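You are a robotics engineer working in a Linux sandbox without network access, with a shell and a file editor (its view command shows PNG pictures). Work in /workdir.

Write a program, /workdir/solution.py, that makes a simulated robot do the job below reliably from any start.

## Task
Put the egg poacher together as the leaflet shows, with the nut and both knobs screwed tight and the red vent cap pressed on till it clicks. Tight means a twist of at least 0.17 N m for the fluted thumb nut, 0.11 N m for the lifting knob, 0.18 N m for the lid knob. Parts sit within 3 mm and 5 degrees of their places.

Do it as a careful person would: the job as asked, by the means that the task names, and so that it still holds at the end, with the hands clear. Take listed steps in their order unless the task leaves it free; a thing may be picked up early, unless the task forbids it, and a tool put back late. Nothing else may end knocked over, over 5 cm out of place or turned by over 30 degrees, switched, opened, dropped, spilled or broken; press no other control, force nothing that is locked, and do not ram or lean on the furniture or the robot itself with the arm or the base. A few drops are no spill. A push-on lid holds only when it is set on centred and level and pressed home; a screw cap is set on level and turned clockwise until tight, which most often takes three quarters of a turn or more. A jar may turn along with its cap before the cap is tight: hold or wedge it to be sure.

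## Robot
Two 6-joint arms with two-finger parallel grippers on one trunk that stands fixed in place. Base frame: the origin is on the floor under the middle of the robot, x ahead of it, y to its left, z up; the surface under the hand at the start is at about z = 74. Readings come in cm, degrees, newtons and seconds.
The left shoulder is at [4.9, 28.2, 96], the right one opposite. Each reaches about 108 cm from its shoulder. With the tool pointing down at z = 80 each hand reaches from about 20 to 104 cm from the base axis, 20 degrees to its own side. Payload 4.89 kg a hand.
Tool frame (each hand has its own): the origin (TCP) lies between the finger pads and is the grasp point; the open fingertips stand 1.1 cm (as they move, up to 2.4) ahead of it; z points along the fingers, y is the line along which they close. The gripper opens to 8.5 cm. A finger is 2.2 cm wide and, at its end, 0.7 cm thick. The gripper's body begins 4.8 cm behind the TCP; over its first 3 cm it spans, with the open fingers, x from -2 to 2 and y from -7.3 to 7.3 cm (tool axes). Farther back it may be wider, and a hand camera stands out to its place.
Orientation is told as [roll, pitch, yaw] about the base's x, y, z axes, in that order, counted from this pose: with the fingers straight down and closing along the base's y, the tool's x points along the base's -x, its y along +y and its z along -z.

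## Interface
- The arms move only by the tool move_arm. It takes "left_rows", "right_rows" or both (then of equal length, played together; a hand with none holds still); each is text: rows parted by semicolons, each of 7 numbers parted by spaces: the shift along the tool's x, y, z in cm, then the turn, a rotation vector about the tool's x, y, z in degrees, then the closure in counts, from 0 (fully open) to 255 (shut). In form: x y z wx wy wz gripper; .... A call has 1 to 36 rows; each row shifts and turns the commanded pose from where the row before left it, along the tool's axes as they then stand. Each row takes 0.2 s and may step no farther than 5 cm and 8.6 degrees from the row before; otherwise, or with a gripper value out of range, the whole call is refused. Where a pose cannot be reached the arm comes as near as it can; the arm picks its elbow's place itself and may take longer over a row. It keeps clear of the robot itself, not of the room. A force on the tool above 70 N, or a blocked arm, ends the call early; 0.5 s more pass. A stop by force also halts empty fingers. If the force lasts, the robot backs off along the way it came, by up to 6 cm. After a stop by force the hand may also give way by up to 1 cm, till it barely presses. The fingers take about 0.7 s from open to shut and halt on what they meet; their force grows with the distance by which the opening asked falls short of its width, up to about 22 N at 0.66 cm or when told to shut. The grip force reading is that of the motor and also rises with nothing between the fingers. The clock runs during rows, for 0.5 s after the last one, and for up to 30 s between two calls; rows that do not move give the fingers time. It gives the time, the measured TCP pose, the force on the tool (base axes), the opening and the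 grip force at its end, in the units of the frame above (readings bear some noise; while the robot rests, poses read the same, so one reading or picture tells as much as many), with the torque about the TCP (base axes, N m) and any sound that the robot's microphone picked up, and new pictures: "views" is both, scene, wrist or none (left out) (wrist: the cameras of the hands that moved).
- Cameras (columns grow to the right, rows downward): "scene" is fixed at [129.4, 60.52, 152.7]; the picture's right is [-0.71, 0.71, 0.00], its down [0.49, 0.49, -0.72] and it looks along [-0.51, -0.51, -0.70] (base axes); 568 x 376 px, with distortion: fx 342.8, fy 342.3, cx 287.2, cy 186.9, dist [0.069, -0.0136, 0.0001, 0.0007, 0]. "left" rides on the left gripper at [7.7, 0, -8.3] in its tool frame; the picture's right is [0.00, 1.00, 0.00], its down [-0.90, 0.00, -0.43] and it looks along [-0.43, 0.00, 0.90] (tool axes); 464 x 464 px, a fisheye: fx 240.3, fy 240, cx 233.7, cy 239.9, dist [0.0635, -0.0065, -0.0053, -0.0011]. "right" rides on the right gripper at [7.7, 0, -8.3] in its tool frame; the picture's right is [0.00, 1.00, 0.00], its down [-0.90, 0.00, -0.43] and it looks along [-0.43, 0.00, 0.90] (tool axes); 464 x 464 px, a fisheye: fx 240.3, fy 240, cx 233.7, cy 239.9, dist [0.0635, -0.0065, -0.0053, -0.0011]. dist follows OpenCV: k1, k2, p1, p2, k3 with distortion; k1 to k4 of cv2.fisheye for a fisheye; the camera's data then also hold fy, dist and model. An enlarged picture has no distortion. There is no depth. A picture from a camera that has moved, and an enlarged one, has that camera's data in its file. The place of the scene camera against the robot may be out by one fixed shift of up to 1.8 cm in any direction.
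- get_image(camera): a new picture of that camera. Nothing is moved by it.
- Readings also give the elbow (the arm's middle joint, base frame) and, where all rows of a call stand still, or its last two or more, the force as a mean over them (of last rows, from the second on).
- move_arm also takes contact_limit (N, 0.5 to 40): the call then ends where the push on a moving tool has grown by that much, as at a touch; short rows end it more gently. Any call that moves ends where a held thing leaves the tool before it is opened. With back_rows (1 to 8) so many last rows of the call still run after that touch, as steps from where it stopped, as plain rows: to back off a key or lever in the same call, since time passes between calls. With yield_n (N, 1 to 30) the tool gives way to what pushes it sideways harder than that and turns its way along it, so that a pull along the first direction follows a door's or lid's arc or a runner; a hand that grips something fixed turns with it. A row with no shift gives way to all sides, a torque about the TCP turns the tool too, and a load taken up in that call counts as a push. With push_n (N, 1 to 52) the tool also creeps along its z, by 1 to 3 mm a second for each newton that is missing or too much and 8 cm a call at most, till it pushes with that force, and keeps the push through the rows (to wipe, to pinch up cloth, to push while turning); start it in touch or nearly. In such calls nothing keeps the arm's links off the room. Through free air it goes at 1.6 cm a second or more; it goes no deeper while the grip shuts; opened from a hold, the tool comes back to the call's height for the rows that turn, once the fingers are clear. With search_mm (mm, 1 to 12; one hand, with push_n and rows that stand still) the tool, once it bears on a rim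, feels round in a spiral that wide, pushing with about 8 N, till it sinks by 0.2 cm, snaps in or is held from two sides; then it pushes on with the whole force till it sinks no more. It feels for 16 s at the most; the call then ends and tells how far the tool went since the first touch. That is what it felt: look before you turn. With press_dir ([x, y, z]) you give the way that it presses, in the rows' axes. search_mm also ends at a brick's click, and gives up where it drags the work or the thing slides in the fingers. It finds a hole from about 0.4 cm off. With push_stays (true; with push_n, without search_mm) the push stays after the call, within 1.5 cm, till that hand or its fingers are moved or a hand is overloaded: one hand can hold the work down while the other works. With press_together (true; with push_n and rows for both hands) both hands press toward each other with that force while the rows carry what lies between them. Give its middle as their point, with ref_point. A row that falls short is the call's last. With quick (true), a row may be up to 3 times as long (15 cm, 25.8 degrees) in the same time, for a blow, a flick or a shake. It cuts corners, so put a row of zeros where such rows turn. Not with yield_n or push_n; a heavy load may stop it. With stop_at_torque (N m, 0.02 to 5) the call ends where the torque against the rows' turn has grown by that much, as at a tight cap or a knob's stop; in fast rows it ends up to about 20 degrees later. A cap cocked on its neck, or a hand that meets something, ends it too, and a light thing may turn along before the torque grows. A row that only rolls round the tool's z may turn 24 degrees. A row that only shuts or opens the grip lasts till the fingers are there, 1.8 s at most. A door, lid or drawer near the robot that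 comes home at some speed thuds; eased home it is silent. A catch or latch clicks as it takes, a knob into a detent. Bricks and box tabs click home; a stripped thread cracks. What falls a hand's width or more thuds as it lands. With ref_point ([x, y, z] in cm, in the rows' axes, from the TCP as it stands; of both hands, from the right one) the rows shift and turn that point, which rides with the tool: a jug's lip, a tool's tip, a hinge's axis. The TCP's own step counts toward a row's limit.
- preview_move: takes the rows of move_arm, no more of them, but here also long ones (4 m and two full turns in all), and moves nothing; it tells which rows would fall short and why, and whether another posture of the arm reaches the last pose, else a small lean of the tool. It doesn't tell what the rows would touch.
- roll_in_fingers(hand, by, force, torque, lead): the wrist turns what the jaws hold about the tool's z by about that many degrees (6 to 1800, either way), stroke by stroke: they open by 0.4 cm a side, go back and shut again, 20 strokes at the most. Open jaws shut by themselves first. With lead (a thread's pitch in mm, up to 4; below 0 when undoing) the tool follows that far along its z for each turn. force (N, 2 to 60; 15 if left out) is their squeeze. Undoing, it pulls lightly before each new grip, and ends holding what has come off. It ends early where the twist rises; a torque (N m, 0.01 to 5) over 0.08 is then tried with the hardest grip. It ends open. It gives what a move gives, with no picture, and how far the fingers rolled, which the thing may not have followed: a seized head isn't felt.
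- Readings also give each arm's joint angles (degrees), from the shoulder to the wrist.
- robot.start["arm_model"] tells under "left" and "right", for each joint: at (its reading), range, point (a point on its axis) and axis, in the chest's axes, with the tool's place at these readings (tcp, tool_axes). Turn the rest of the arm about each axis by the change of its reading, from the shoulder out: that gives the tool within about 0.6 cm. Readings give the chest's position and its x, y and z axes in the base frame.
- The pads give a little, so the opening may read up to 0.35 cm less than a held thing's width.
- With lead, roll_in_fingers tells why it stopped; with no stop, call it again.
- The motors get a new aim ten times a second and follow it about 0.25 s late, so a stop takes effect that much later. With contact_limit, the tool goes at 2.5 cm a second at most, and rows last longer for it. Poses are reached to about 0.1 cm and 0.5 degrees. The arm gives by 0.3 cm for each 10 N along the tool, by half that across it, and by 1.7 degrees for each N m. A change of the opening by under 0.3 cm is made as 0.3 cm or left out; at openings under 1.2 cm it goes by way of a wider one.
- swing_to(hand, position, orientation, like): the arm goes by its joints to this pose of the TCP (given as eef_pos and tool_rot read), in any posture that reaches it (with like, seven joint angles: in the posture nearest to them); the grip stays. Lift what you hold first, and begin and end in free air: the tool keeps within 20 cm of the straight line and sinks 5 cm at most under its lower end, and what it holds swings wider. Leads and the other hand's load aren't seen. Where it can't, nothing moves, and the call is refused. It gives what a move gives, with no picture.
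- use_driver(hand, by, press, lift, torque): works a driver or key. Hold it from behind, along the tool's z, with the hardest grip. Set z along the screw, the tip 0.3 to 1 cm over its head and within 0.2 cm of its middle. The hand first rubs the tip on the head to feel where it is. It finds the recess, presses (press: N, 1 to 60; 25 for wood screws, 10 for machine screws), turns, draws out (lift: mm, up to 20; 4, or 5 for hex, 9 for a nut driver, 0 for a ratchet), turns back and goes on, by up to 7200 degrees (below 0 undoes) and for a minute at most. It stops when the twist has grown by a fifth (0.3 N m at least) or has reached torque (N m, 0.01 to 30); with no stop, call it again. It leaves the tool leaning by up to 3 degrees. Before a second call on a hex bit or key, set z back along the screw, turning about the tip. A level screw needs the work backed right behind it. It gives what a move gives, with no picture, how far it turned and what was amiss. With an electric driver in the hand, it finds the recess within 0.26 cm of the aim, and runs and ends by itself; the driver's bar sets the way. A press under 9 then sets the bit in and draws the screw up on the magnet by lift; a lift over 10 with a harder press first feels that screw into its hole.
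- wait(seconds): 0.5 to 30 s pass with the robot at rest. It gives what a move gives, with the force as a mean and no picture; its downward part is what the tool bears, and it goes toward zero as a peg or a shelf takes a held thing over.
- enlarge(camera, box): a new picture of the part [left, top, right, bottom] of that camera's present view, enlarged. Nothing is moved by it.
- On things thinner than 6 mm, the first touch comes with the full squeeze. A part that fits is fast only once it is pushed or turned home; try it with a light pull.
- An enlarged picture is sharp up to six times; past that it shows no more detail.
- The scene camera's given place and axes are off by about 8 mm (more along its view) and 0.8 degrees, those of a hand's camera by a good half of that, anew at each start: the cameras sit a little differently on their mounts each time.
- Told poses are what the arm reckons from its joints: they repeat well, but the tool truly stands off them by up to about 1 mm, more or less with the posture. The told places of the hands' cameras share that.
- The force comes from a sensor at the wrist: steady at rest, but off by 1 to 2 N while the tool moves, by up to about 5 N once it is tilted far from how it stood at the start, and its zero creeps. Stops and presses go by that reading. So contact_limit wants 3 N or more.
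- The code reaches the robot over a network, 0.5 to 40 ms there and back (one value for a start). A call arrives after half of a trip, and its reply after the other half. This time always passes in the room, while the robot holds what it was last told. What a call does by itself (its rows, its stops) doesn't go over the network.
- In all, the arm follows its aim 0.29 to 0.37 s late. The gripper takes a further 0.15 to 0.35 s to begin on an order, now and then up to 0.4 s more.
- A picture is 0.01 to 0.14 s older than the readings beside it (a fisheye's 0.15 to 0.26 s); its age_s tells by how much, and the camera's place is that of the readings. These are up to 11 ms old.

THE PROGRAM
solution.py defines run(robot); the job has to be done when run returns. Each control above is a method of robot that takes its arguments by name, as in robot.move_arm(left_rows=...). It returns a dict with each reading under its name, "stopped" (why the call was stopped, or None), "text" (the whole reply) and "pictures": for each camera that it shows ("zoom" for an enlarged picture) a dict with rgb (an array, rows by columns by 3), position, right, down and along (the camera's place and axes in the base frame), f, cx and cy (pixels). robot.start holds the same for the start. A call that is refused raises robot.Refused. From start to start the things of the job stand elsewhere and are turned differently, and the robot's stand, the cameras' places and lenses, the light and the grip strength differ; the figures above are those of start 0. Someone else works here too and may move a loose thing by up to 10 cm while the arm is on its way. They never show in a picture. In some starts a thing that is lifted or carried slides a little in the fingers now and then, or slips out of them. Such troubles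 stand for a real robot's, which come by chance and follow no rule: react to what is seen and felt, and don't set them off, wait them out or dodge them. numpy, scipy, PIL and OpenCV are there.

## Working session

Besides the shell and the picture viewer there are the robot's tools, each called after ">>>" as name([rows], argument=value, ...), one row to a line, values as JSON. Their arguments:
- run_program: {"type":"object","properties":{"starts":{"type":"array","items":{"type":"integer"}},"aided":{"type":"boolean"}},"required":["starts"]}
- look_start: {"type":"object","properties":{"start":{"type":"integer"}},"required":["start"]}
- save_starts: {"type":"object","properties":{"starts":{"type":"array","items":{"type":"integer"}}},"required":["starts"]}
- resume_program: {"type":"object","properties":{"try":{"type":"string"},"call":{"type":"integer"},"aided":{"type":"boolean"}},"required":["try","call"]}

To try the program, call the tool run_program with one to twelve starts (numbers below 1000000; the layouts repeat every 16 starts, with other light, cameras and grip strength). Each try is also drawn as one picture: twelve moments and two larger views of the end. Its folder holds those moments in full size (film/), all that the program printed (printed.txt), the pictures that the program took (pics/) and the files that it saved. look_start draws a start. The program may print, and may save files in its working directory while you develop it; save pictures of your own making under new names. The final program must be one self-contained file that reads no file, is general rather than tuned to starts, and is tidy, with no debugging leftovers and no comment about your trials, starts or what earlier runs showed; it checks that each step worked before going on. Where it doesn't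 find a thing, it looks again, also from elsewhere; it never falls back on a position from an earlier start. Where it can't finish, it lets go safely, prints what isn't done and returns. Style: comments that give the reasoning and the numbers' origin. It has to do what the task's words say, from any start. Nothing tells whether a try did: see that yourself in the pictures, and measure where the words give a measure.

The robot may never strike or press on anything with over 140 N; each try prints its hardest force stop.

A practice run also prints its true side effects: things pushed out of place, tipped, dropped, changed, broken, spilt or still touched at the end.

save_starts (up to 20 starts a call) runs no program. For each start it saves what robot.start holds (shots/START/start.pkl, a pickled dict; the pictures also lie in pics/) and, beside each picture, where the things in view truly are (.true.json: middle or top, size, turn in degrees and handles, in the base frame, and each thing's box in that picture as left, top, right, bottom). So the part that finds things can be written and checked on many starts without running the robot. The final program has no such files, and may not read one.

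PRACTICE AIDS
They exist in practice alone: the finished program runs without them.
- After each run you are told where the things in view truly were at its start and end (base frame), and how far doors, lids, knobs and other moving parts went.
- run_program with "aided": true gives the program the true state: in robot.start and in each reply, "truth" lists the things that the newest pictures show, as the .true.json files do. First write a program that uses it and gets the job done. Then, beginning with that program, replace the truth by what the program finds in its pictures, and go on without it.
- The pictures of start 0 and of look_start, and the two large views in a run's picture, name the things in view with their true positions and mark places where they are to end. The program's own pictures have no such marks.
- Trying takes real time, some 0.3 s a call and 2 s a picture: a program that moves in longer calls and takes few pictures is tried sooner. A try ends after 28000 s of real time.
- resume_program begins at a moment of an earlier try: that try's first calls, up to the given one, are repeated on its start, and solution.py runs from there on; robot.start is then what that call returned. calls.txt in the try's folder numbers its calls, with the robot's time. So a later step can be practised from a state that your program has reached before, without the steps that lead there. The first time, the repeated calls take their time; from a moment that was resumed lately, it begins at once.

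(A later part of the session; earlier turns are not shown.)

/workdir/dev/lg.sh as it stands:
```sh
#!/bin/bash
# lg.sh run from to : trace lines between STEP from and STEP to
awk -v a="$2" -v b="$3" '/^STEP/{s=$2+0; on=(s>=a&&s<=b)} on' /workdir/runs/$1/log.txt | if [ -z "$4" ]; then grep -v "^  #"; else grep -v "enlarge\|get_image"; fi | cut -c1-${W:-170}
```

>>> run_program(starts=[41,37,45,46,40,44,47,49])

```text
start 41: the program ran to its end; ended at 1385 s after 689 calls; force stops 0; side effects: none; picture: runs/026_start41/film.png
truly, at the start (base frame, cm): poacher pan middle [84.0, 12.8, 77.5], turned 90.0 degrees; pan handle middle [102.1, 22.1, 74.8], turned 60.0 degrees; three-armed trivet middle [58.1, 54.6, 76.9], turned -28.0 degrees; cup plate middle [57.0, -20.8, 74.9], turned -90.0 degrees; poaching cup middle [70.3, 26.2, 76.4], turned 165.0 degrees; poaching cup middle [85.4, 31.1, 76.4], turned -93.0 degrees; poaching cup middle [98.2, 43.9, 76.4], turned 61.0 degrees; poaching cup middle [76.1, 63.3, 76.4], turned 126.0 degrees; poacher lid middle [86.8, -15.7, 77.4], turned -25.0 degrees; finger guard middle [68.8, 3.6, 74.6], turned -117.0 degrees; fluted thumb nut middle [80.3, 41.1, 75.2], turned -125.0 degrees; lifting knob middle [97.7, 55.9, 75.2], turned 124.0 degrees; lid knob middle [77.7, -36.7, 75.5], turned -59.0 degrees; vent cap middle [101.1, 7.0, 74.8], turned -66.0 degrees; leaflet middle [54.1, 14.0, 87.3], turned 90.0 degrees
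truly, at the end (base frame, cm): poacher pan middle [84.0, 12.8, 77.5], turned 90.0 degrees; pan handle middle [84.0, 28.8, 79.4], turned 90.0 degrees; three-armed trivet middle [84.8, 11.7, 77.4], turned -30.0 degrees; cup plate middle [83.9, 10.0, 78.6], turned -90.0 degrees; poaching cup middle [80.1, 13.7, 77.8], turned 135.0 degrees; poaching cup middle [80.2, 6.4, 77.8], turned -135.0 degrees; poaching cup middle [87.5, 6.4, 77.8], turned -46.0 degrees; poaching cup middle [87.5, 13.6, 77.8], turned 45.0 degrees; poacher lid middle [84.0, 9.9, 83.7], turned 88.0 degrees; finger guard middle [84.0, 9.9, 85.8], turned -120.0 degrees; fluted thumb nut middle [83.9, 23.6, 81.4], turned -113.0 degrees; lifting knob middle [83.8, 10.0, 80.8], turned 122.0 degrees; lid knob middle [84.0, 9.9, 87.9], turned -52.0 degrees; vent cap middle [89.9, 9.7, 84.2], turned -64.0 degrees
Trying again, since the trivet is not where it was.
The egg poacher is put together.

start 37: the program ran to its end; ended at 5441 s after 2058 calls; force stops 0; side effects: none; picture: runs/026_start37/film.png
truly, at the start (base frame, cm): poacher pan middle [79.0, 2.8, 77.5], turned 90.0 degrees; pan handle middle [90.4, 13.4, 74.8], turned 95.0 degrees; three-armed trivet middle [52.8, 40.3, 76.9], turned 168.0 degrees; cup plate middle [52.8, -33.7, 74.9], turned 90.0 degrees; poaching cup middle [66.4, 18.2, 76.4], turned 168.0 degrees; poaching cup middle [81.8, 21.8, 76.4], turned 8.0 degrees; poaching cup middle [79.6, 49.9, 76.4], turned -145.0 degrees; poaching cup middle [100.4, 29.3, 76.4], turned 51.0 degrees; poacher lid middle [86.5, -25.7, 77.4], turned -30.0 degrees; finger guard middle [64.4, -15.2, 74.6], turned 85.0 degrees; fluted thumb nut middle [101.1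, 44.1, 75.2], turned -48.0 degrees; lifting knob middle [84.1, 33.9, 75.2], turned -161.0 degrees; lid knob middle [78.0, -47.1, 75.5], turned 80.0 degrees; vent cap middle [64.7, 4.2, 74.8], turned -38.0 degrees; leaflet middle [49.1, 4.0, 87.3], turned 90.0 degrees
truly, at the end (base frame, cm): poacher pan middle [77.6, 12.6, 77.5], turned 90.0 degrees; pan handle middle [77.7, 28.7, 79.4], turned 89.0 degrees; three-armed trivet middle [75.8, 10.0, 77.4], turned 82.0 degrees; cup plate middle [52.8, -33.7, 74.9], turned 90.0 degrees; poaching cup middle [66.4, 18.2, 76.4], turned 168.0 degrees; poaching cup middle [64.9, 38.2, 76.4], turned 8.0 degrees; poaching cup middle [79.6, 49.9, 76.4], turned -145.0 degrees; poaching cup middle [100.4, 29.3, 76.4], turned 51.0 degrees; poacher lid middle [86.5, -25.7, 77.4], turned -30.0 degrees; finger guard middle [64.4, -15.2, 74.6], turned 85.0 degrees; fluted thumb nut middle [77.6, 23.4, 81.4], turned -17.0 degrees; lifting knob middle [84.1, 33.9, 75.2], turned -161.0 degrees; lid knob middle [78.0, -47.1, 75.5], turned 80.0 degrees; vent cap middle [64.7, 4.2, 74.8], turned -38.0 degrees
Trying again, since the handle was not gripped.
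Trying again, since the handle was not gripped.
Trying again, since the handle was not gripped.
Trying again, since the pan is not where it was.
Trying again, since the trivet has slid in the fingers.
Trying again, since the trivet has slid in the fingers.
Trying again, since the trivet has slid in the fingers.
Trying again, since the trivet is not in its place.
Trying again, since the trivet was not found again.
Trying again, since no way was found to move the trivet.
Trying again, since no way was found to move the trivet.
Trying again, since no way was found to move the trivet.
Trying again, since no way was found to move the trivet.
Trying again, since the trivet was not found again.
Trying again, since the trivet was not found again.
Trying again, since no way was found to move the trivet.
Trying again, since no way was found to move the trivet.
Stopped, since the trivet could not be fitted. Not done: trivet, plate, lifting knob, cup, cup, cup, cup, lid, finger guard, lid knob, vent cap

start 45: the program ran to its end; ended at 1096 s after 570 calls; force stops 0; side effects: none; picture: runs/026_start45/film.png
truly, at the start (base frame, cm): poacher pan middle [65.0, -1.3, 77.5], turned 86.0 degrees; pan handle middle [95.8, 19.2, 74.8], turned 3.0 degrees; three-armed trivet middle [54.9, 39.7, 76.9], turned 90.0 degrees; cup plate middle [44.0, -38.7, 74.9], turned 83.0 degrees; poaching cup middle [81.9, 7.2, 76.4], turned -112.0 degrees; poaching cup middle [63.3, 20.7, 76.4], turned -8.0 degrees; poaching cup middle [75.3, 20.1, 76.4], turned -150.0 degrees; poaching cup middle [64.0, 53.6, 76.4], turned 15.0 degrees; poacher lid middle [72.5, -29.5, 77.4], turned -30.0 degrees; finger guard middle [58.9, -23.8, 74.6], turned 72.0 degrees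; fluted thumb nut middle [81.0, 34.5, 75.2], turned -113.0 degrees; lifting knob middle [73.9, 31.8, 75.2], turned -169.0 degrees; lid knob middle [70.4, -51.1, 75.5], turned -177.0 degrees; vent cap middle [53.9, 16.3, 74.8], turned 44.0 degrees; leaflet middle [40.6, -1.3, 87.3], turned 92.0 degrees
truly, at the end (base frame, cm): poacher pan middle [65.0, -1.3, 77.5], turned 86.0 degrees; pan handle middle [66.0, 14.7, 79.4], turned 86.0 degrees; three-armed trivet middle [62.6, -4.1, 77.4], turned 87.0 degrees; cup plate middle [64.7, -4.1, 78.6], turned 86.0 degrees; poaching cup middle [60.8, -7.5, 77.8], turned -139.0 degrees; poaching cup middle [68.1, -8.0, 77.8], turned -48.0 degrees; poaching cup middle [61.3, -0.2, 77.8], turned 133.0 degrees; poaching cup middle [68.5, -0.7, 77.8], turned 41.0 degrees; poacher lid middle [64.8, -4.1, 83.7], turned 86.0 degrees; finger guard middle [64.8, -4.1, 85.8], turned 82.0 degrees; fluted thumb nut middle [65.6, 9.5, 81.4], turned -133.0 degrees; lifting knob middle [64.6, -4.2, 80.8], turned -118.0 degrees; lid knob middle [64.8, -4.1, 87.9], turned -140.0 degrees; vent cap middle [70.8, -4.5, 84.2], turned -5.0 degrees
The egg poacher is put together.

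start 46: the program ran to its end; ended at 1071 s after 547 calls; force stops 0; side effects: none; picture: runs/026_start46/film.png
truly, at the start (base frame, cm): poacher pan middle [67.2, -4.6, 77.5], turned 91.0 degrees; pan handle middle [85.8, 1.5, 74.8], turned -77.0 degrees; three-armed trivet middle [37.7, 32.0, 76.9], turned 4.0 degrees; cup plate middle [43.9, -44.5, 74.9], turned -146.0 degrees; poaching cup middle [52.0, 6.1, 76.4], turned 169.0 degrees; poaching cup middle [52.3, 32.9, 76.4], turned -105.0 degrees; poaching cup middle [73.3, 17.3, 76.4], turned -88.0 degrees; poaching cup middle [81.1, 45.8, 76.4], turned -70.0 degrees; poacher lid middle [76.5, -38.7, 77.4], turned -168.0 degrees; finger guard middle [50.0, -6.5, 74.6], turned -161.0 degrees; fluted thumb nut middle [60.0, 40.8, 75.2], turned 67.0 degrees; lifting knob middle [61.1, 23.5, 75.2], turned 26.0 degrees; lid knob middle [65.3, -57.6, 75.5], turned -107.0 degrees; vent cap middle [56.0, 16.0, 74.8], turned -112.0 degrees; leaflet middle [34.3, -3.3, 87.3], turned 90.0 degrees
truly, at the end (base frame, cm): poacher pan middle [67.2, -4.6, 77.5], turned 91.0 degrees; pan handle middle [66.8, 11.5, 79.4], turned 91.0 degrees; three-armed trivet middle [68.0, -5.7, 77.4], turned -30.0 degrees; cup plate middle [67.1, -7.4, 78.6], turned -89.0 degrees; poaching cup middle [63.4, -3.8, 77.8], turned 136.0 degrees; poaching cup middle [63.3, -11.1, 77.8], turned -135.0 degrees; poaching cup middle [70.8, -11.1, 77.8], turned -44.0 degrees; poaching cup middle [70.8, -3.7, 77.8], turned 45.0 degrees; poacher lid middle [67.3, -7.5, 83.7], turned 91.0 degrees; finger guard middle [67.3, -7.5, 85.8], turned -159.0 degrees; fluted thumb nut middle [66.9, 6.2, 81.4], turned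 34.0 degrees; lifting knob middle [67.0, -7.4, 80.8], turned 48.0 degrees; lid knob middle [67.3, -7.5, 87.9], turned -67.0 degrees; vent cap middle [73.3, -7.3, 84.2], turned -156.0 degrees; churn paddle middle [50.0, 79.0, 75.5], turned 115.0 degrees
Trying again, since the lifting knob was not gripped.
The egg poacher is put together.

start 40: the program ran to its end; ended at 1215 s after 628 calls; force stops 0; side effects: none; picture: runs/026_start40/film.png
truly, at the start (base frame, cm): poacher pan middle [56.3, 18.0, 77.5], turned 87.0 degrees; pan handle middle [62.9, 57.8, 74.8], turned -4.0 degrees; three-armed trivet middle [39.4, 55.8, 76.9], turned -156.0 degrees; cup plate middle [40.4, -17.1, 74.9], turned -113.0 degrees; poaching cup middle [65.3, 36.8, 76.4], turned 77.0 degrees; poaching cup middle [63.9, 48.0, 76.4], turned 130.0 degrees; poaching cup middle [87.5, 22.9, 76.4], turned 175.0 degrees; poaching cup middle [72.3, 68.9, 76.4], turned 103.0 degrees; poacher lid middle [73.2, -8.7, 77.4], turned -165.0 degrees; finger guard middle [49.4, -1.1, 74.6], turned 88.0 degrees; fluted thumb nut middle [77.4, 41.0, 75.2], turned -164.0 degrees; lifting knob middle [49.4, 36.3, 75.2], turned -72.0 degrees; lid knob middle [61.5, -25.2, 75.5], turned 74.0 degrees; vent cap middle [74.6, 12.3, 74.8], turned 149.0 degrees; leaflet middle [30.9, 20.8, 87.3], turned 90.0 degrees
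truly, at the end (base frame, cm): poacher pan middle [55.5, 17.3, 77.5], turned 83.0 degrees; pan handle middle [57.5, 33.3, 79.4], turned 83.0 degrees; three-armed trivet middle [53.1, 14.8, 77.4], turned 83.0 degrees; cup plate middle [55.0, 14.5, 78.6], turned -97.0 degrees; poaching cup middle [51.0, 11.3, 77.8], turned -142.0 degrees; poaching cup middle [59.0, 17.6, 77.8], turned 39.0 degrees; poaching cup middle [51.9, 18.6, 77.8], turned 128.0 degrees; poaching cup middle [58.3, 10.4, 77.8], turned -51.0 degrees; poacher lid middle [55.2, 14.5, 83.7], turned 83.0 degrees; finger guard middle [55.1, 14.5, 85.8], turned 97.0 degrees; fluted thumb nut middle [56.9, 28.1, 81.4], turned -165.0 degrees; lifting knob middle [55.1, 14.5, 80.8], turned -50.0 degrees; lid knob middle [55.2, 14.5, 87.9], turned 105.0 degrees; vent cap middle [61.1, 13.7, 84.2], turned 158.0 degrees
Trying again, since the cup is not where it was.
The egg poacher is put together.

start 44: the program ran to its end; ended at 1446 s after 754 calls; force stops 0; side effects: none; picture: runs/026_start44/film.png
truly, at the start (base frame, cm): poacher pan middle [74.0, -2.2, 77.5], turned 90.0 degrees; pan handle middle [89.4, 17.2, 74.8], turned -167.0 degrees; three-armed trivet middle [53.1, 47.3, 76.9], turned -12.0 degrees; cup plate middle [55.9, -47.6, 74.9], turned 61.0 degrees; poaching cup middle [60.7, 9.5, 76.4], turned 150.0 degrees; poaching cup middle [51.9, 29.4, 76.4], turned 105.0 degrees; poaching cup middle [69.3, 33.3, 76.4], turned 171.0 degrees; poaching cup middle [79.0, 47.5, 76.4], turned 42.0 degrees; poacher lid middle [92.3, -28.6, 77.4], turned -173.0 degrees; finger guard middle [70.0, -24.5, 74.6], turned 109.0 degrees; fluted thumb nut middle [71.3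, 15.6, 75.2], turned 142.0 degrees; lifting knob middle [89.2, 26.3, 75.2], turned -25.0 degrees; lid knob middle [83.7, -46.2, 75.5], turned -49.0 degrees; vent cap middle [94.8, -9.3, 74.8], turned 104.0 degrees; leaflet middle [44.1, -1.0, 87.3], turned 90.0 degrees
truly, at the end (base frame, cm): poacher pan middle [74.1, -2.1, 77.5], turned 90.0 degrees; pan handle middle [74.3, 14.0, 79.4], turned 89.0 degrees; three-armed trivet middle [74.9, -3.1, 77.4], turned -31.0 degrees; cup plate middle [73.9, -4.9, 78.6], turned 89.0 degrees; poaching cup middle [70.2, -1.2, 77.8], turned 134.0 degrees; poaching cup middle [77.6, -1.2, 77.8], turned 45.0 degrees; poaching cup middle [70.2, -8.7, 77.8], turned -136.0 degrees; poaching cup middle [77.5, -8.6, 77.8], turned -46.0 degrees; poacher lid middle [74.0, -5.0, 83.7], turned 90.0 degrees; finger guard middle [74.0, -5.0, 85.8], turned 139.0 degrees; fluted thumb nut middle [74.1, 8.7, 81.4], turned -87.0 degrees; lifting knob middle [73.9, -4.9, 80.8], turned 3.0 degrees; lid knob middle [74.0, -5.0, 87.9], turned 6.0 degrees; vent cap middle [80.0, -5.1, 84.2], turned 104.0 degrees
Trying again, since the handle does not go in.
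The egg poacher is put together.

start 47: the program ran to its end; ended at 1263 s after 648 calls; force stops 0; side effects: none; picture: runs/026_start47/film.png
truly, at the start (base frame, cm): poacher pan middle [79.0, -2.2, 77.5], turned 90.0 degrees; pan handle middle [97.0, -4.9, 74.8], turned -102.0 degrees; three-armed trivet middle [53.1, 40.7, 76.9], turned -118.0 degrees; cup plate middle [53.3, -35.4, 74.9], turned 2.0 degrees; poaching cup middle [66.9, 7.6, 76.4], turned 164.0 degrees; poaching cup middle [101.5, 14.1, 76.4], turned 81.0 degrees; poaching cup middle [78.8, 29.5, 76.4], turned 118.0 degrees; poaching cup middle [97.5, 26.0, 76.4], turned 115.0 degrees; poacher lid middle [92.7, -29.8, 77.4], turned -170.0 degrees; finger guard middle [71.8, -27.0, 74.6], turned 128.0 degrees; fluted thumb nut middle [99.5, 42.8, 75.2], turned 20.0 degrees; lifting knob middle [72.6, 37.5, 75.2], turned -145.0 degrees; lid knob middle [69.9, -42.3, 75.5], turned -144.0 degrees; vent cap middle [82.8, 21.8, 74.8], turned -8.0 degrees; leaflet middle [50.7, -1.4, 87.3], turned 90.0 degrees
truly, at the end (base frame, cm): poacher pan middle [79.0, -2.1, 77.5], turned 90.0 degrees; pan handle middle [79.0, 13.9, 79.4], turned 90.0 degrees; three-armed trivet middle [79.8, -6.8, 77.4], turned -151.0 degrees; cup plate middle [78.8, -5.0, 78.6], turned -1.0 degrees; poaching cup middle [82.5, -1.3, 77.8], turned 45.0 degrees; poaching cup middle [75.2, -1.1, 77.8], turned 135.0 degrees; poaching cup middle [75.1, -8.6, 77.8], turned -136.0 degrees; poaching cup middle [82.5, -8.6, 77.8], turned -46.0 degrees; poacher lid middle [78.9, -5.0, 83.7], turned 91.0 degrees; finger guard middle [78.9, -4.9, 85.8], turned 143.0 degrees; fluted thumb nut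 middle [79.1, 8.7, 81.4], turned 5.0 degrees; lifting knob middle [78.8, -5.0, 80.8], turned -118.0 degrees; lid knob middle [78.9, -5.0, 87.9], turned -118.0 degrees; vent cap middle [84.9, -4.9, 84.2], turned -37.0 degrees
The egg poacher is put together.

start 49: the program ran to its end; ended at 1107 s after 602 calls; force stops 0; side effects: none; picture: runs/026_start49/film.png
truly, at the start (base frame, cm): poacher pan middle [69.0, 2.8, 77.5], turned 90.0 degrees; pan handle middle [82.5, 28.3, 74.8], turned -26.0 degrees; three-armed trivet middle [40.6, 35.6, 76.9], turned 91.0 degrees; cup plate middle [53.3, -34.4, 74.9], turned -77.0 degrees; poaching cup middle [66.1, 19.5, 76.4], turned -180.0 degrees; poaching cup middle [63.5, 32.4, 76.4], turned -81.0 degrees; poaching cup middle [71.1, 48.9, 76.4], turned -65.0 degrees; poaching cup middle [52.1, 52.3, 76.4], turned 41.0 degrees; poacher lid middle [83.3, -25.4, 77.4], turned -49.0 degrees; finger guard middle [59.7, -16.2, 74.6], turned 89.0 degrees; fluted thumb nut middle [88.3, 13.0, 75.2], turned 138.0 degrees; lifting knob middle [82.5, 40.1, 75.2], turned -172.0 degrees; lid knob middle [71.1, -45.3, 75.5], turned -76.0 degrees; vent cap middle [72.3, 37.1, 74.8], turned 174.0 degrees; leaflet middle [40.4, 2.5, 87.3], turned 92.0 degrees
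truly, at the end (base frame, cm): poacher pan middle [69.0, 3.0, 77.5], turned 89.0 degrees; pan handle middle [69.2, 19.0, 79.4], turned 89.0 degrees; three-armed trivet middle [66.8, 0.2, 77.4], turned 90.0 degrees; cup plate middle [68.9, 0.3, 78.6], turned -91.0 degrees; poaching cup middle [65.3, 4.0, 77.8], turned 135.0 degrees; poaching cup middle [65.2, -3.4, 77.8], turned -136.0 degrees; poaching cup middle [72.7, 3.9, 77.8], turned 45.0 degrees; poaching cup middle [72.6, -3.4, 77.8], turned -46.0 degrees; poacher lid middle [68.8, 0.2, 83.7], turned 89.0 degrees; finger guard middle [68.9, 0.3, 85.8], turned 102.0 degrees; fluted thumb nut middle [69.1, 13.8, 81.4], turned 141.0 degrees; lifting knob middle [68.8, 0.2, 80.8], turned -117.0 degrees; lid knob middle [68.8, 0.2, 87.9], turned -36.0 degrees; vent cap middle [74.8, 0.2, 84.2], turned 173.0 degrees
The egg poacher is put together.
```

```bash
cd /workdir; W=200 dev/lg.sh 026_start37 0 2 | grep -v "    ev\|^hint\|^CLUES\|^EXAMINE (\|^scan" | head -150
```

```text
STEP 0 handle call 80 t 102.9
TAKE cup (81.65 21.76 73.98 y7.4 t0.0) left lean 0 cost 0.0 width 1.8 fits True
see seize cup (81.79 21.86 73.98 y7.9 t0.0) moved [0.16 0.07 0.00 0.00 0.00 0.47] share 0.95
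see seize cup (81.81 21.87 73.98 y7.8 t0.0) moved [0.02 0.00 0.00 0.00 0.00 -0.11] share 0.72
hold vs grip [-0.04 0.00 0.01 0.40 0.10 -0.43] bias [0.00 -0.00 -0.07 -0.00 0.01 0.01] (20s)
PUT cup (73.90 38.15 73.98 y7.4 t0.0) left lean 0
see see_hold cup (73.90 38.21 78.87 y7.3 t0.2) moved [0.01 0.02 -0.01 0.00 -0.11 0.01] share 0.95
slid 0.03 hold vs grip [-0.04 -0.02 0.00 0.40 0.21 -0.42] (1s)
LOWERED cup left 0.02 push 0.6 (7s)
see put_down cup (73.84 38.11 73.98 y7.3 t0.0) moved [-0.04 -0.06 0.00 0.00 0.00 -0.03] share 0.95
TAKE handle (90.81 5.47 73.98 y94.6 t0.0) left lean 6 cost 0.2 width 2.45 fits True
see seize handle (90.99 5.53 73.98 y94.5 t0.0) moved [0.05 -0.18 0.00 0.00 0.00 -0.11] share 0.92
TROUBLE in take : the handle was not gripped
FIND handle
see examine handle (92.83 5.87 73.98 y100.8 t0.0) moved [0.02 0.02 0.00 0.00 0.00 -0.14] share 0.89
EXAMINED True (92.83 5.87 73.98 y100.8 t0.0) fallen False (17s)
FOUND (92.83 5.87 73.98 y100.8 t0.0) (63s)
STEP 0 handle call 120 t 201.1
TAKE handle (92.83 5.87 73.98 y100.8 t0.0) left lean 6 cost 0.7 width 2.55 fits True
see seize handle (92.85 5.86 73.98 y100.8 t0.0) moved [-0.01 -0.02 0.00 0.00 0.00 0.01] share 0.83
TROUBLE in take : the handle was not gripped
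FIND handle
see examine handle (92.82 5.86 73.98 y100.8 t0.0) moved [0.02 -0.00 0.00 0.00 0.00 -0.11] share 0.90
EXAMINED True (92.82 5.86 73.98 y100.8 t0.0) fallen False (17s)
FOUND (92.82 5.86 73.98 y100.8 t0.0) (66s)
STEP 0 handle call 144 t 267.4
TAKE handle (92.82 5.86 73.98 y100.8 t0.0) left lean 0 cost 1.0 width 2.65 fits True
see seize handle (92.83 5.89 73.98 y100.7 t0.0) moved [0.02 -0.01 0.00 0.00 0.00 -0.02] share 0.90
TROUBLE in take : the handle was not gripped
FIND handle
see examine handle (92.83 5.85 73.98 y100.7 t0.0) moved [0.01 -0.00 0.00 0.00 0.00 -0.09] share 0.88
EXAMINED True (92.83 5.85 73.98 y100.7 t0.0) fallen False (16s)
FOUND (92.83 5.85 73.98 y100.7 t0.0) (67s)
STEP 0 handle call 169 t 334.8
TAKE handle (92.83 5.85 73.98 y100.7 t0.0) left lean 27 cost 2.1 width 2.65 fits True
see seize handle (92.87 5.92 73.98 y100.8 t0.0) moved [0.06 -0.05 0.00 0.00 0.00 0.05] share 0.76
see seize handle (92.85 5.91 73.98 y100.7 t0.0) moved [-0.01 0.02 0.00 0.00 0.00 -0.12] share 0.85
hold vs grip [0.05 -0.02 0.04 0.07 -0.10 0.06] bias [-0.01 -0.00 -0.02 0.02 0.00 0.04] (18s)
see see_hold handle (73.94 11.10 83.02 y90.0 t0.3) moved [-0.02 0.00 -0.01 0.06 0.04 0.12] share 0.97
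slid 0.05 hold vs grip [0.04 -0.04 0.01 0.07 -0.14 0.19] (1s)
see insert pan (78.93 -0.00 73.98 y89.7 t0.0) moved [-0.07 -0.01 0.00 0.00 0.00 -0.12] share 0.02
TROUBLE in insert : the pan is not where it was
STAND 1 takes, cost 3.5 (54.10 29.15 73.98 y-0.0 t0.0) (0s)
PUT handle (54.10 29.15 73.98 y-0.0 t0.0) left lean 27
see see_hold handle (56.26 29.03 78.38 y0.1 t0.3) moved [-0.05 -0.01 0.02 -0.08 0.25 -0.15] share 0.95
slid 0.09 hold vs grip [0.02 0.00 -0.02 0.07 -0.39 0.02] (1s)
LOWERED handle left 0.01 push 1.7 (7s)
FIND PAN
see find_pan_again pan (77.81 9.70 73.98 y90.9 t0.0) moved [-0.17 -0.38 0.00 0.00 0.00 -40.98] share 0.94
FIND handle
see examine handle (54.00 29.08 73.98 y0.2 t0.0) moved [0.01 -0.06 0.00 0.00 0.00 -0.02] share 0.83
EXAMINED True (54.00 29.08 73.98 y0.2 t0.0) fallen False (21s)
FOUND (54.00 29.08 73.98 y0.2 t0.0) (36s)
STEP 0 handle call 203 t 418.9
TAKE cup (73.84 38.11 73.98 y7.3 t0.0) left lean 0 cost 0.0 width 1.8 fits True
see seize cup (73.87 38.13 73.98 y7.3 t0.0) moved [0.03 0.02 0.00 0.00 0.00 0.09] share 0.97
see seize cup (73.88 38.14 73.98 y7.3 t0.0) moved [0.01 0.01 0.00 0.00 0.00 -0.02] share 0.83
hold vs grip [0.04 -0.00 0.02 0.10 0.10 0.12] bias [0.00 0.00 -0.05 0.00 0.05 0.00] (17s)
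PUT cup (64.90 38.15 73.98 y7.3 t0.0) left lean 0
see see_hold cup (64.91 38.13 78.87 y7.3 t0.0) moved [-0.04 -0.01 0.00 -0.00 -0.05 0.01] share 0.96
slid 0.04 hold vs grip [-0.00 0.01 0.03 0.10 0.15 0.13] (1s)
LOWERED cup left -0.02 push 0.8 (7s)
see put_down cup (64.89 38.19 73.98 y7.5 t0.0) moved [-0.02 -0.01 0.00 0.00 0.00 0.17] share 0.97
TAKE handle (54.00 29.08 73.98 y0.2 t0.0) left lean 0 cost 0.0 width 2.45 fits True
see seize handle (54.08 29.08 73.98 y0.2 t0.0) moved [0.08 0.00 0.00 0.00 0.00 0.02] share 0.82
see seize handle (54.08 29.05 73.98 y0.4 t0.0) moved [0.00 -0.03 0.00 0.00 0.00 0.13] share 0.78
hold vs grip [0.04 -0.04 -0.01 0.00 -0.10 0.08] bias [-0.00 -0.00 -0.03 0.00 0.29 -0.01] (10s)
see see_hold handle (72.67 20.76 83.00 y91.0 t0.6) moved [0.04 0.01 -0.03 0.00 0.10 0.15] share 0.78
slid 0.10 hold vs grip [0.09 -0.06 -0.05 0.00 -0.20 0.23] (1s)
see insert pan (77.82 9.77 73.98 y90.8 t0.0) moved [0.07 -0.00 0.00 0.00 0.00 -0.12] share 0.76
LOWERED handle left -0.03 push 1.4 (10s)
see see_hold handle (77.66 20.82 78.57 y90.4 t0.7) moved [-0.01 0.00 0.05 0.00 0.41 -0.12] share 0.79
slid 0.08 hold vs grip [0.10 -0.05 -0.03 0.00 -0.61 0.10] (1s)
see inspect pan (77.85 9.79 73.98 y90.6 t0.0) moved [0.02 -0.03 0.00 0.00 0.00 -0.14] share 0.78
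see inspect handle (77.67 20.76 78.81 y90.4 t3.4) moved [-0.13 0.06 0.24 0.03 3.45 -0.21] share 0.86
INSPECT handle [-0.13 0.06 0.00 0.00 0.00 -0.21] -> None (4s)
STEP 1 nut call 239 t 497.6
TAKE nut (100.85 43.85 73.98 y-2.0 t0.0) left lean 12 cost 0.5 width 2.45 fits False
see seize nut (100.98 44.11 73.98 y-3.2 t0.0) moved [0.12 0.27 0.00 0.00 0.00 -1.26] share 0.68
see seize nut (100.95 44.13 73.98 y-2.7 t0.0) moved [-0.04 0.02 0.00 0.00 0.00 0.51] share 0.60
hold vs grip [-0.01 0.01 -0.05 0.24 -0.10 0.66] bias [0.09 -0.03 -0.06 0.25 0.58 0.00] (10s)
PUT nut (67.90 29.15 73.98 y28.0 t0.0) left lean 12
see see_hold nut (67.02 29.04 78.67 y28.3 t0.6) moved [0.04 -0.00 -0.06 0.04 0.09 0.00] share 0.84
slid 0.08 hold vs grip [0.02 -0.01 -0.12 0.24 -0.20 0.66] (1s)
LOWERED nut left -0.03 push 1.1 (7s)
see put_down nut (67.99 29.13 73.98 y28.8 t0.0) moved [0.05 -0.02 0.00 0.00 0.00 1.05] share 0.54
TAKE nut (67.99 29.13 73.98 y28.8 t0.0) left lean 0 cost 0.0 width 2.45 fits True
see seize nut (67.98 29.12 73.98 y28.6 t0.0) moved [-0.01 -0.00 0.00 0.00 0.00 -0.23] share 0.78
see seize nut (67.95 29.17 73.98 y30.5 t0.0) moved [-0.00 0.05 0.00 0.00 0.00 1.89] share 0.53
hold vs grip [-0.01 -0.01 0.00 0.30 0.10 1.61] bias [0.04 -0.02 -0.06 0.07 0.16 -0.02] (9s)
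see see_hold nut (77.75 23.34 83.55 y30.4 t0.4) moved [0.04 -0.02 -0.04 0.08 0.17 -0.04] share 0.80
slid 0.07 hold vs grip [0.05 -0.01 -0.04 0.30 -0.08 1.56] (1s)
see insert pan (77.88 9.85 73.98 y90.7 t0.0) moved [0.06 -0.03 0.00 0.00 0.00 0.04] share 0.77
STUD [-0.07 -0.1 ] (0s)
LOWERED nut left 0.56 push 0.2 (5s)
SCREW
TIGHTEN zero 0.01
TIGHT False (19s)
TIGHTEN zero 0.02
TIGHT True (36s)
see inspect pan (77.66 9.97 73.98 y89.9 t0.0) moved [0.11 0.22 0.00 0.00 0.00 -0.74] share 0.82
see inspect nut (77.70 23.44 80.18 y73.0 t0.0) moved [-0.13 -0.02 0.00 0.00 0.00 -16.91] share 0.76
INSPECT nut [-0.13 -0.02 0.00 0.00 0.00 -16.91] -> None (3s)
STEP 2 trivet call 351 t 728.3
TAKE trivet (53.21 42.13 73.98 y48.1 t0.0) left lean 0 cost 0.0 width 1.8 fits True
see seize trivet (53.20 42.27 73.98 y48.2 t0.0) moved [0.09 0.11 0.00 0.00 0.00 0.07] share 0.93
see seize trivet (53.16 42.32 73.98 y48.2 t0.0) moved [0.02 0.07 0.00 0.00 0.00 0.05] share 0.91
hold vs grip [-0.07 -0.05 0.06 -0.10 -0.00 0.20] bias [0.04 -0.01 -0.05 -0.09 -0.34 0.02] (9s)
see see_hold trivet (77.66 9.93 82.91 y-30.1 t0.3) moved [-0.00 -0.01 0.02 0.06 0.22 0.06] share 0.88
slid 0.05 hold vs grip [-0.06 -0.04 0.08 -0.10 -0.23 0.26] (1s)
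see insert pan (77.52 9.83 73.98 y89.2 t0.0) moved [-0.14 0.14 0.00 0.00 0.00 -0.75] share 0.65
LOWERED trivet left 3.33 push -0.4 (8s)
see see_hold trivet (77.73 9.77 77.68 y-31.0 t0.8) moved [0.04 -0.01 0.02 -0.03 -0.10 -0.02] share 0.32
slid inf hold vs grip [-0.06 -0.04 0.08 -0.10 -0.23 0.26] (1s)
see see_hold trivet (77.57 9.77 82.78 y-30.6 t0.4) moved [0.04 -0.01 0.02 -0.02 -0.07 -0.03] share 0.30
slid inf hold vs grip [-0.06 -0.04 0.08 -0.10 -0.23 0.26] (1s)
TROUBLE in insert : the trivet has slid in the fingers
STAND 1 takes, cost 1.8 (55.88 33.14 73.98 y-0.5 t0.0) (0s)
PUT trivet (55.88 33.14 73.98 y-0.5 t0.0) left lean 0
see see_hold trivet (55.92 33.08 79.02 y-0.5 t0.2) moved [0.04 -0.01 0.02 -0.02 -0.07 -0.01] share 0.32
slid inf hold vs grip [-0.06 -0.04 0.08 -0.10 -0.23 0.26] (1s)
LOWERED trivet left 0.01 push 1.5 (7s)
FIND trivet
see examine trivet (55.87 33.10 73.98 y-1.7 t0.0) moved [0.01 0.02 0.00 0.00 0.00 -0.20] share 0.78
EXAMINED True (55.87 33.10 73.98 y-1.7 t0.0) fallen False (19s)
FOUND (55.87 33.10 73.98 y-1.7 t0.0) (38s)
STEP 2 trivet call 391 t 806.1
TAKE trivet (55.87 33.10 73.98 y-1.7 t0.0) left lean 0 cost 0.0 width 1.8 fits True
see seize trivet (55.85 33.07 73.98 y-1.5 t0.0) moved [-0.02 -0.02 0.00 0.00 0.00 0.21] share 0.93
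see seize trivet (55.87 33.07 73.98 y-1.5 t0.0) moved [0.01 -0.00 0.00 0.00 0.00 -0.02] share 0.81
hold vs grip [-0.02 -0.01 -0.04 0.10 -0.00 -0.29] bias [0.01 0.00 -0.02 -0.01 0.02 -0.00] (14s)
see see_hold trivet (77.48 9.76 82.82 y-30.9 t0.1) moved [0.00 0.00 -0.01 0.01 -0.06 0.01] share 0.37
slid inf hold vs grip [-0.02 -0.01 -0.04 0.10 -0.00 -0.29] (1s)
TROUBLE in insert : the trivet has slid in the fingers
STAND 1 takes, cost 1.7 (55.86 33.14 73.98 y-0.9 t0.0) (0s)
PUT trivet (55.86 33.14 73.98 y-0.9 t0.0) left lean 0
see see_hold trivet (55.89 33.55 78.96 y-1.1 t0.2) moved [-0.02 0.36 0.00 -0.00 0.01 -0.04] share 0.44
slid 0.36 hold vs grip [0.05 -0.36 -0.04 0.10 -0.01 -0.33] (1s)
LOWERED trivet left 0.36 push -0.6 (6s)
FIND trivet
see examine trivet (55.89 32.76 73.98 y115.7 t0.0) moved [0.00 0.00 0.00 0.00 0.00 -0.15] share 0.89
EXAMINED True (55.89 32.76 73.98 y115.7 t0.0) fallen False (19s)
FOUND (55.89 32.76 73.98 y115.7 t0.0) (39s)
STEP 2 trivet call 422 t 878.8
TAKE trivet (55.89 32.76 73.98 y115.7 t0.0) left lean 0 cost 0.0 width 1.8 fits True
see seize trivet (55.86 32.74 73.98 y115.9 t0.0) moved [-0.01 0.03 0.00 0.00 0.00 0.20] share 0.91
see seize trivet (55.85 32.75 73.98 y115.9 t0.0) moved [0.02 0.01 0.00 0.00 0.00 -0.01] share 0.79
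hold vs grip [-0.03 -0.01 -0.01 -0.00 -0.10 -0.10] bias [-0.00 -0.01 -0.02 0.05 -0.01 -0.01] (14s)
see see_hold trivet (77.58 9.79 82.74 y89.4 t0.3) moved [-0.01 -0.04 -0.05 0.09 -0.02 0.16] share 0.90
slid 0.09 hold vs grip [0.02 -0.01 -0.06 0.00 -0.19 0.07] (1s)
```

View /workdir/runs/026_start37/film.png

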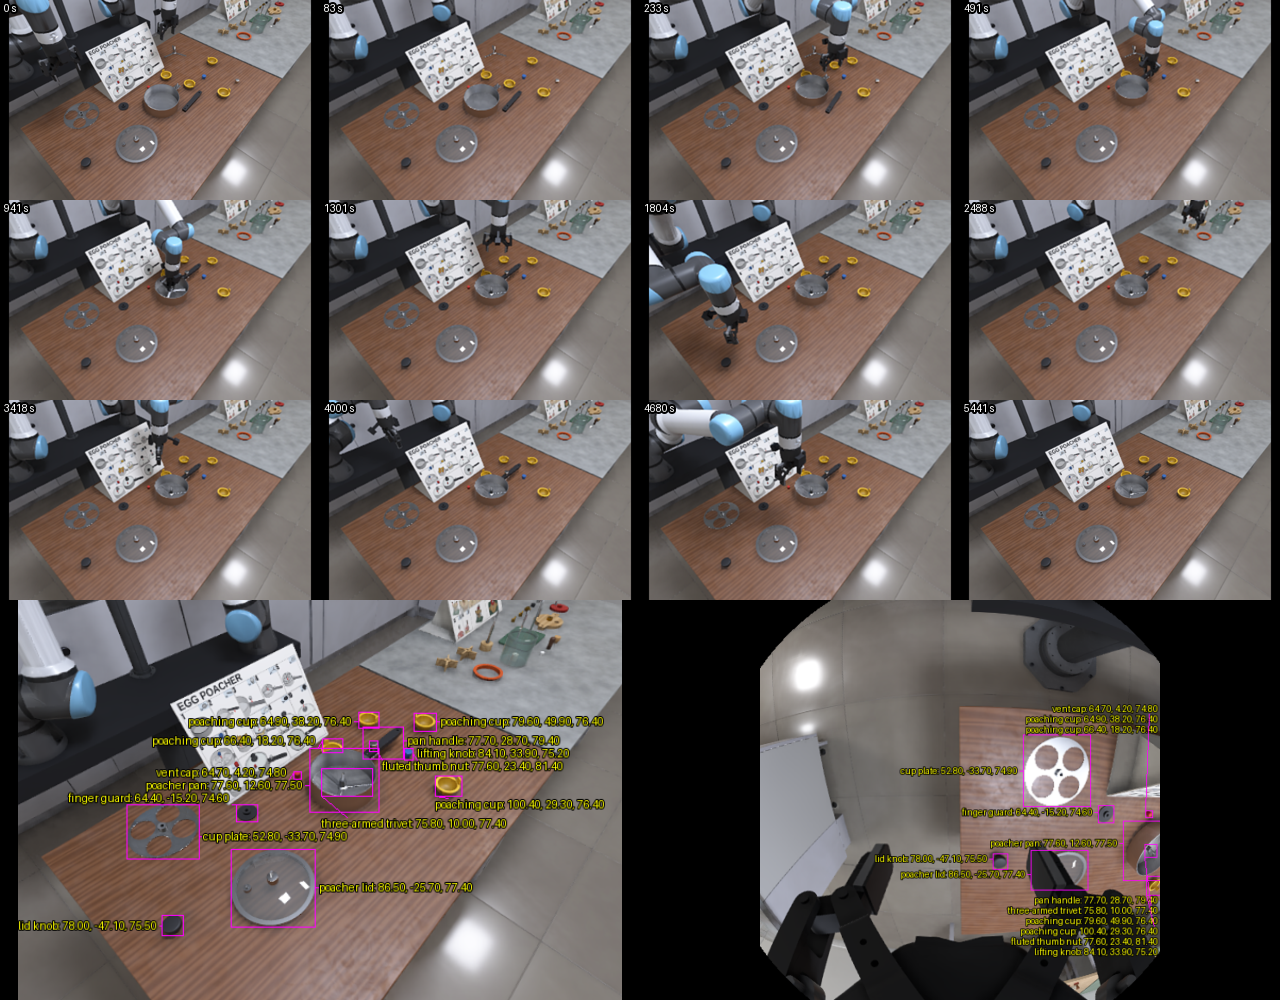

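```bash
cd /workdir; wc -l src/*
```

```text
    13 src/00_head.py
    79 src/10_geom.py
   152 src/20_shape.py
   259 src/25_parts.py
   254 src/30_view.py
   176 src/35_find.py
   101 src/40_arm.py
   159 src/45_hand.py
   358 src/50_plan.py
   317 src/60_work.py
   152 src/70_fit.py
   424 src/80_job.py
  2444 total
```

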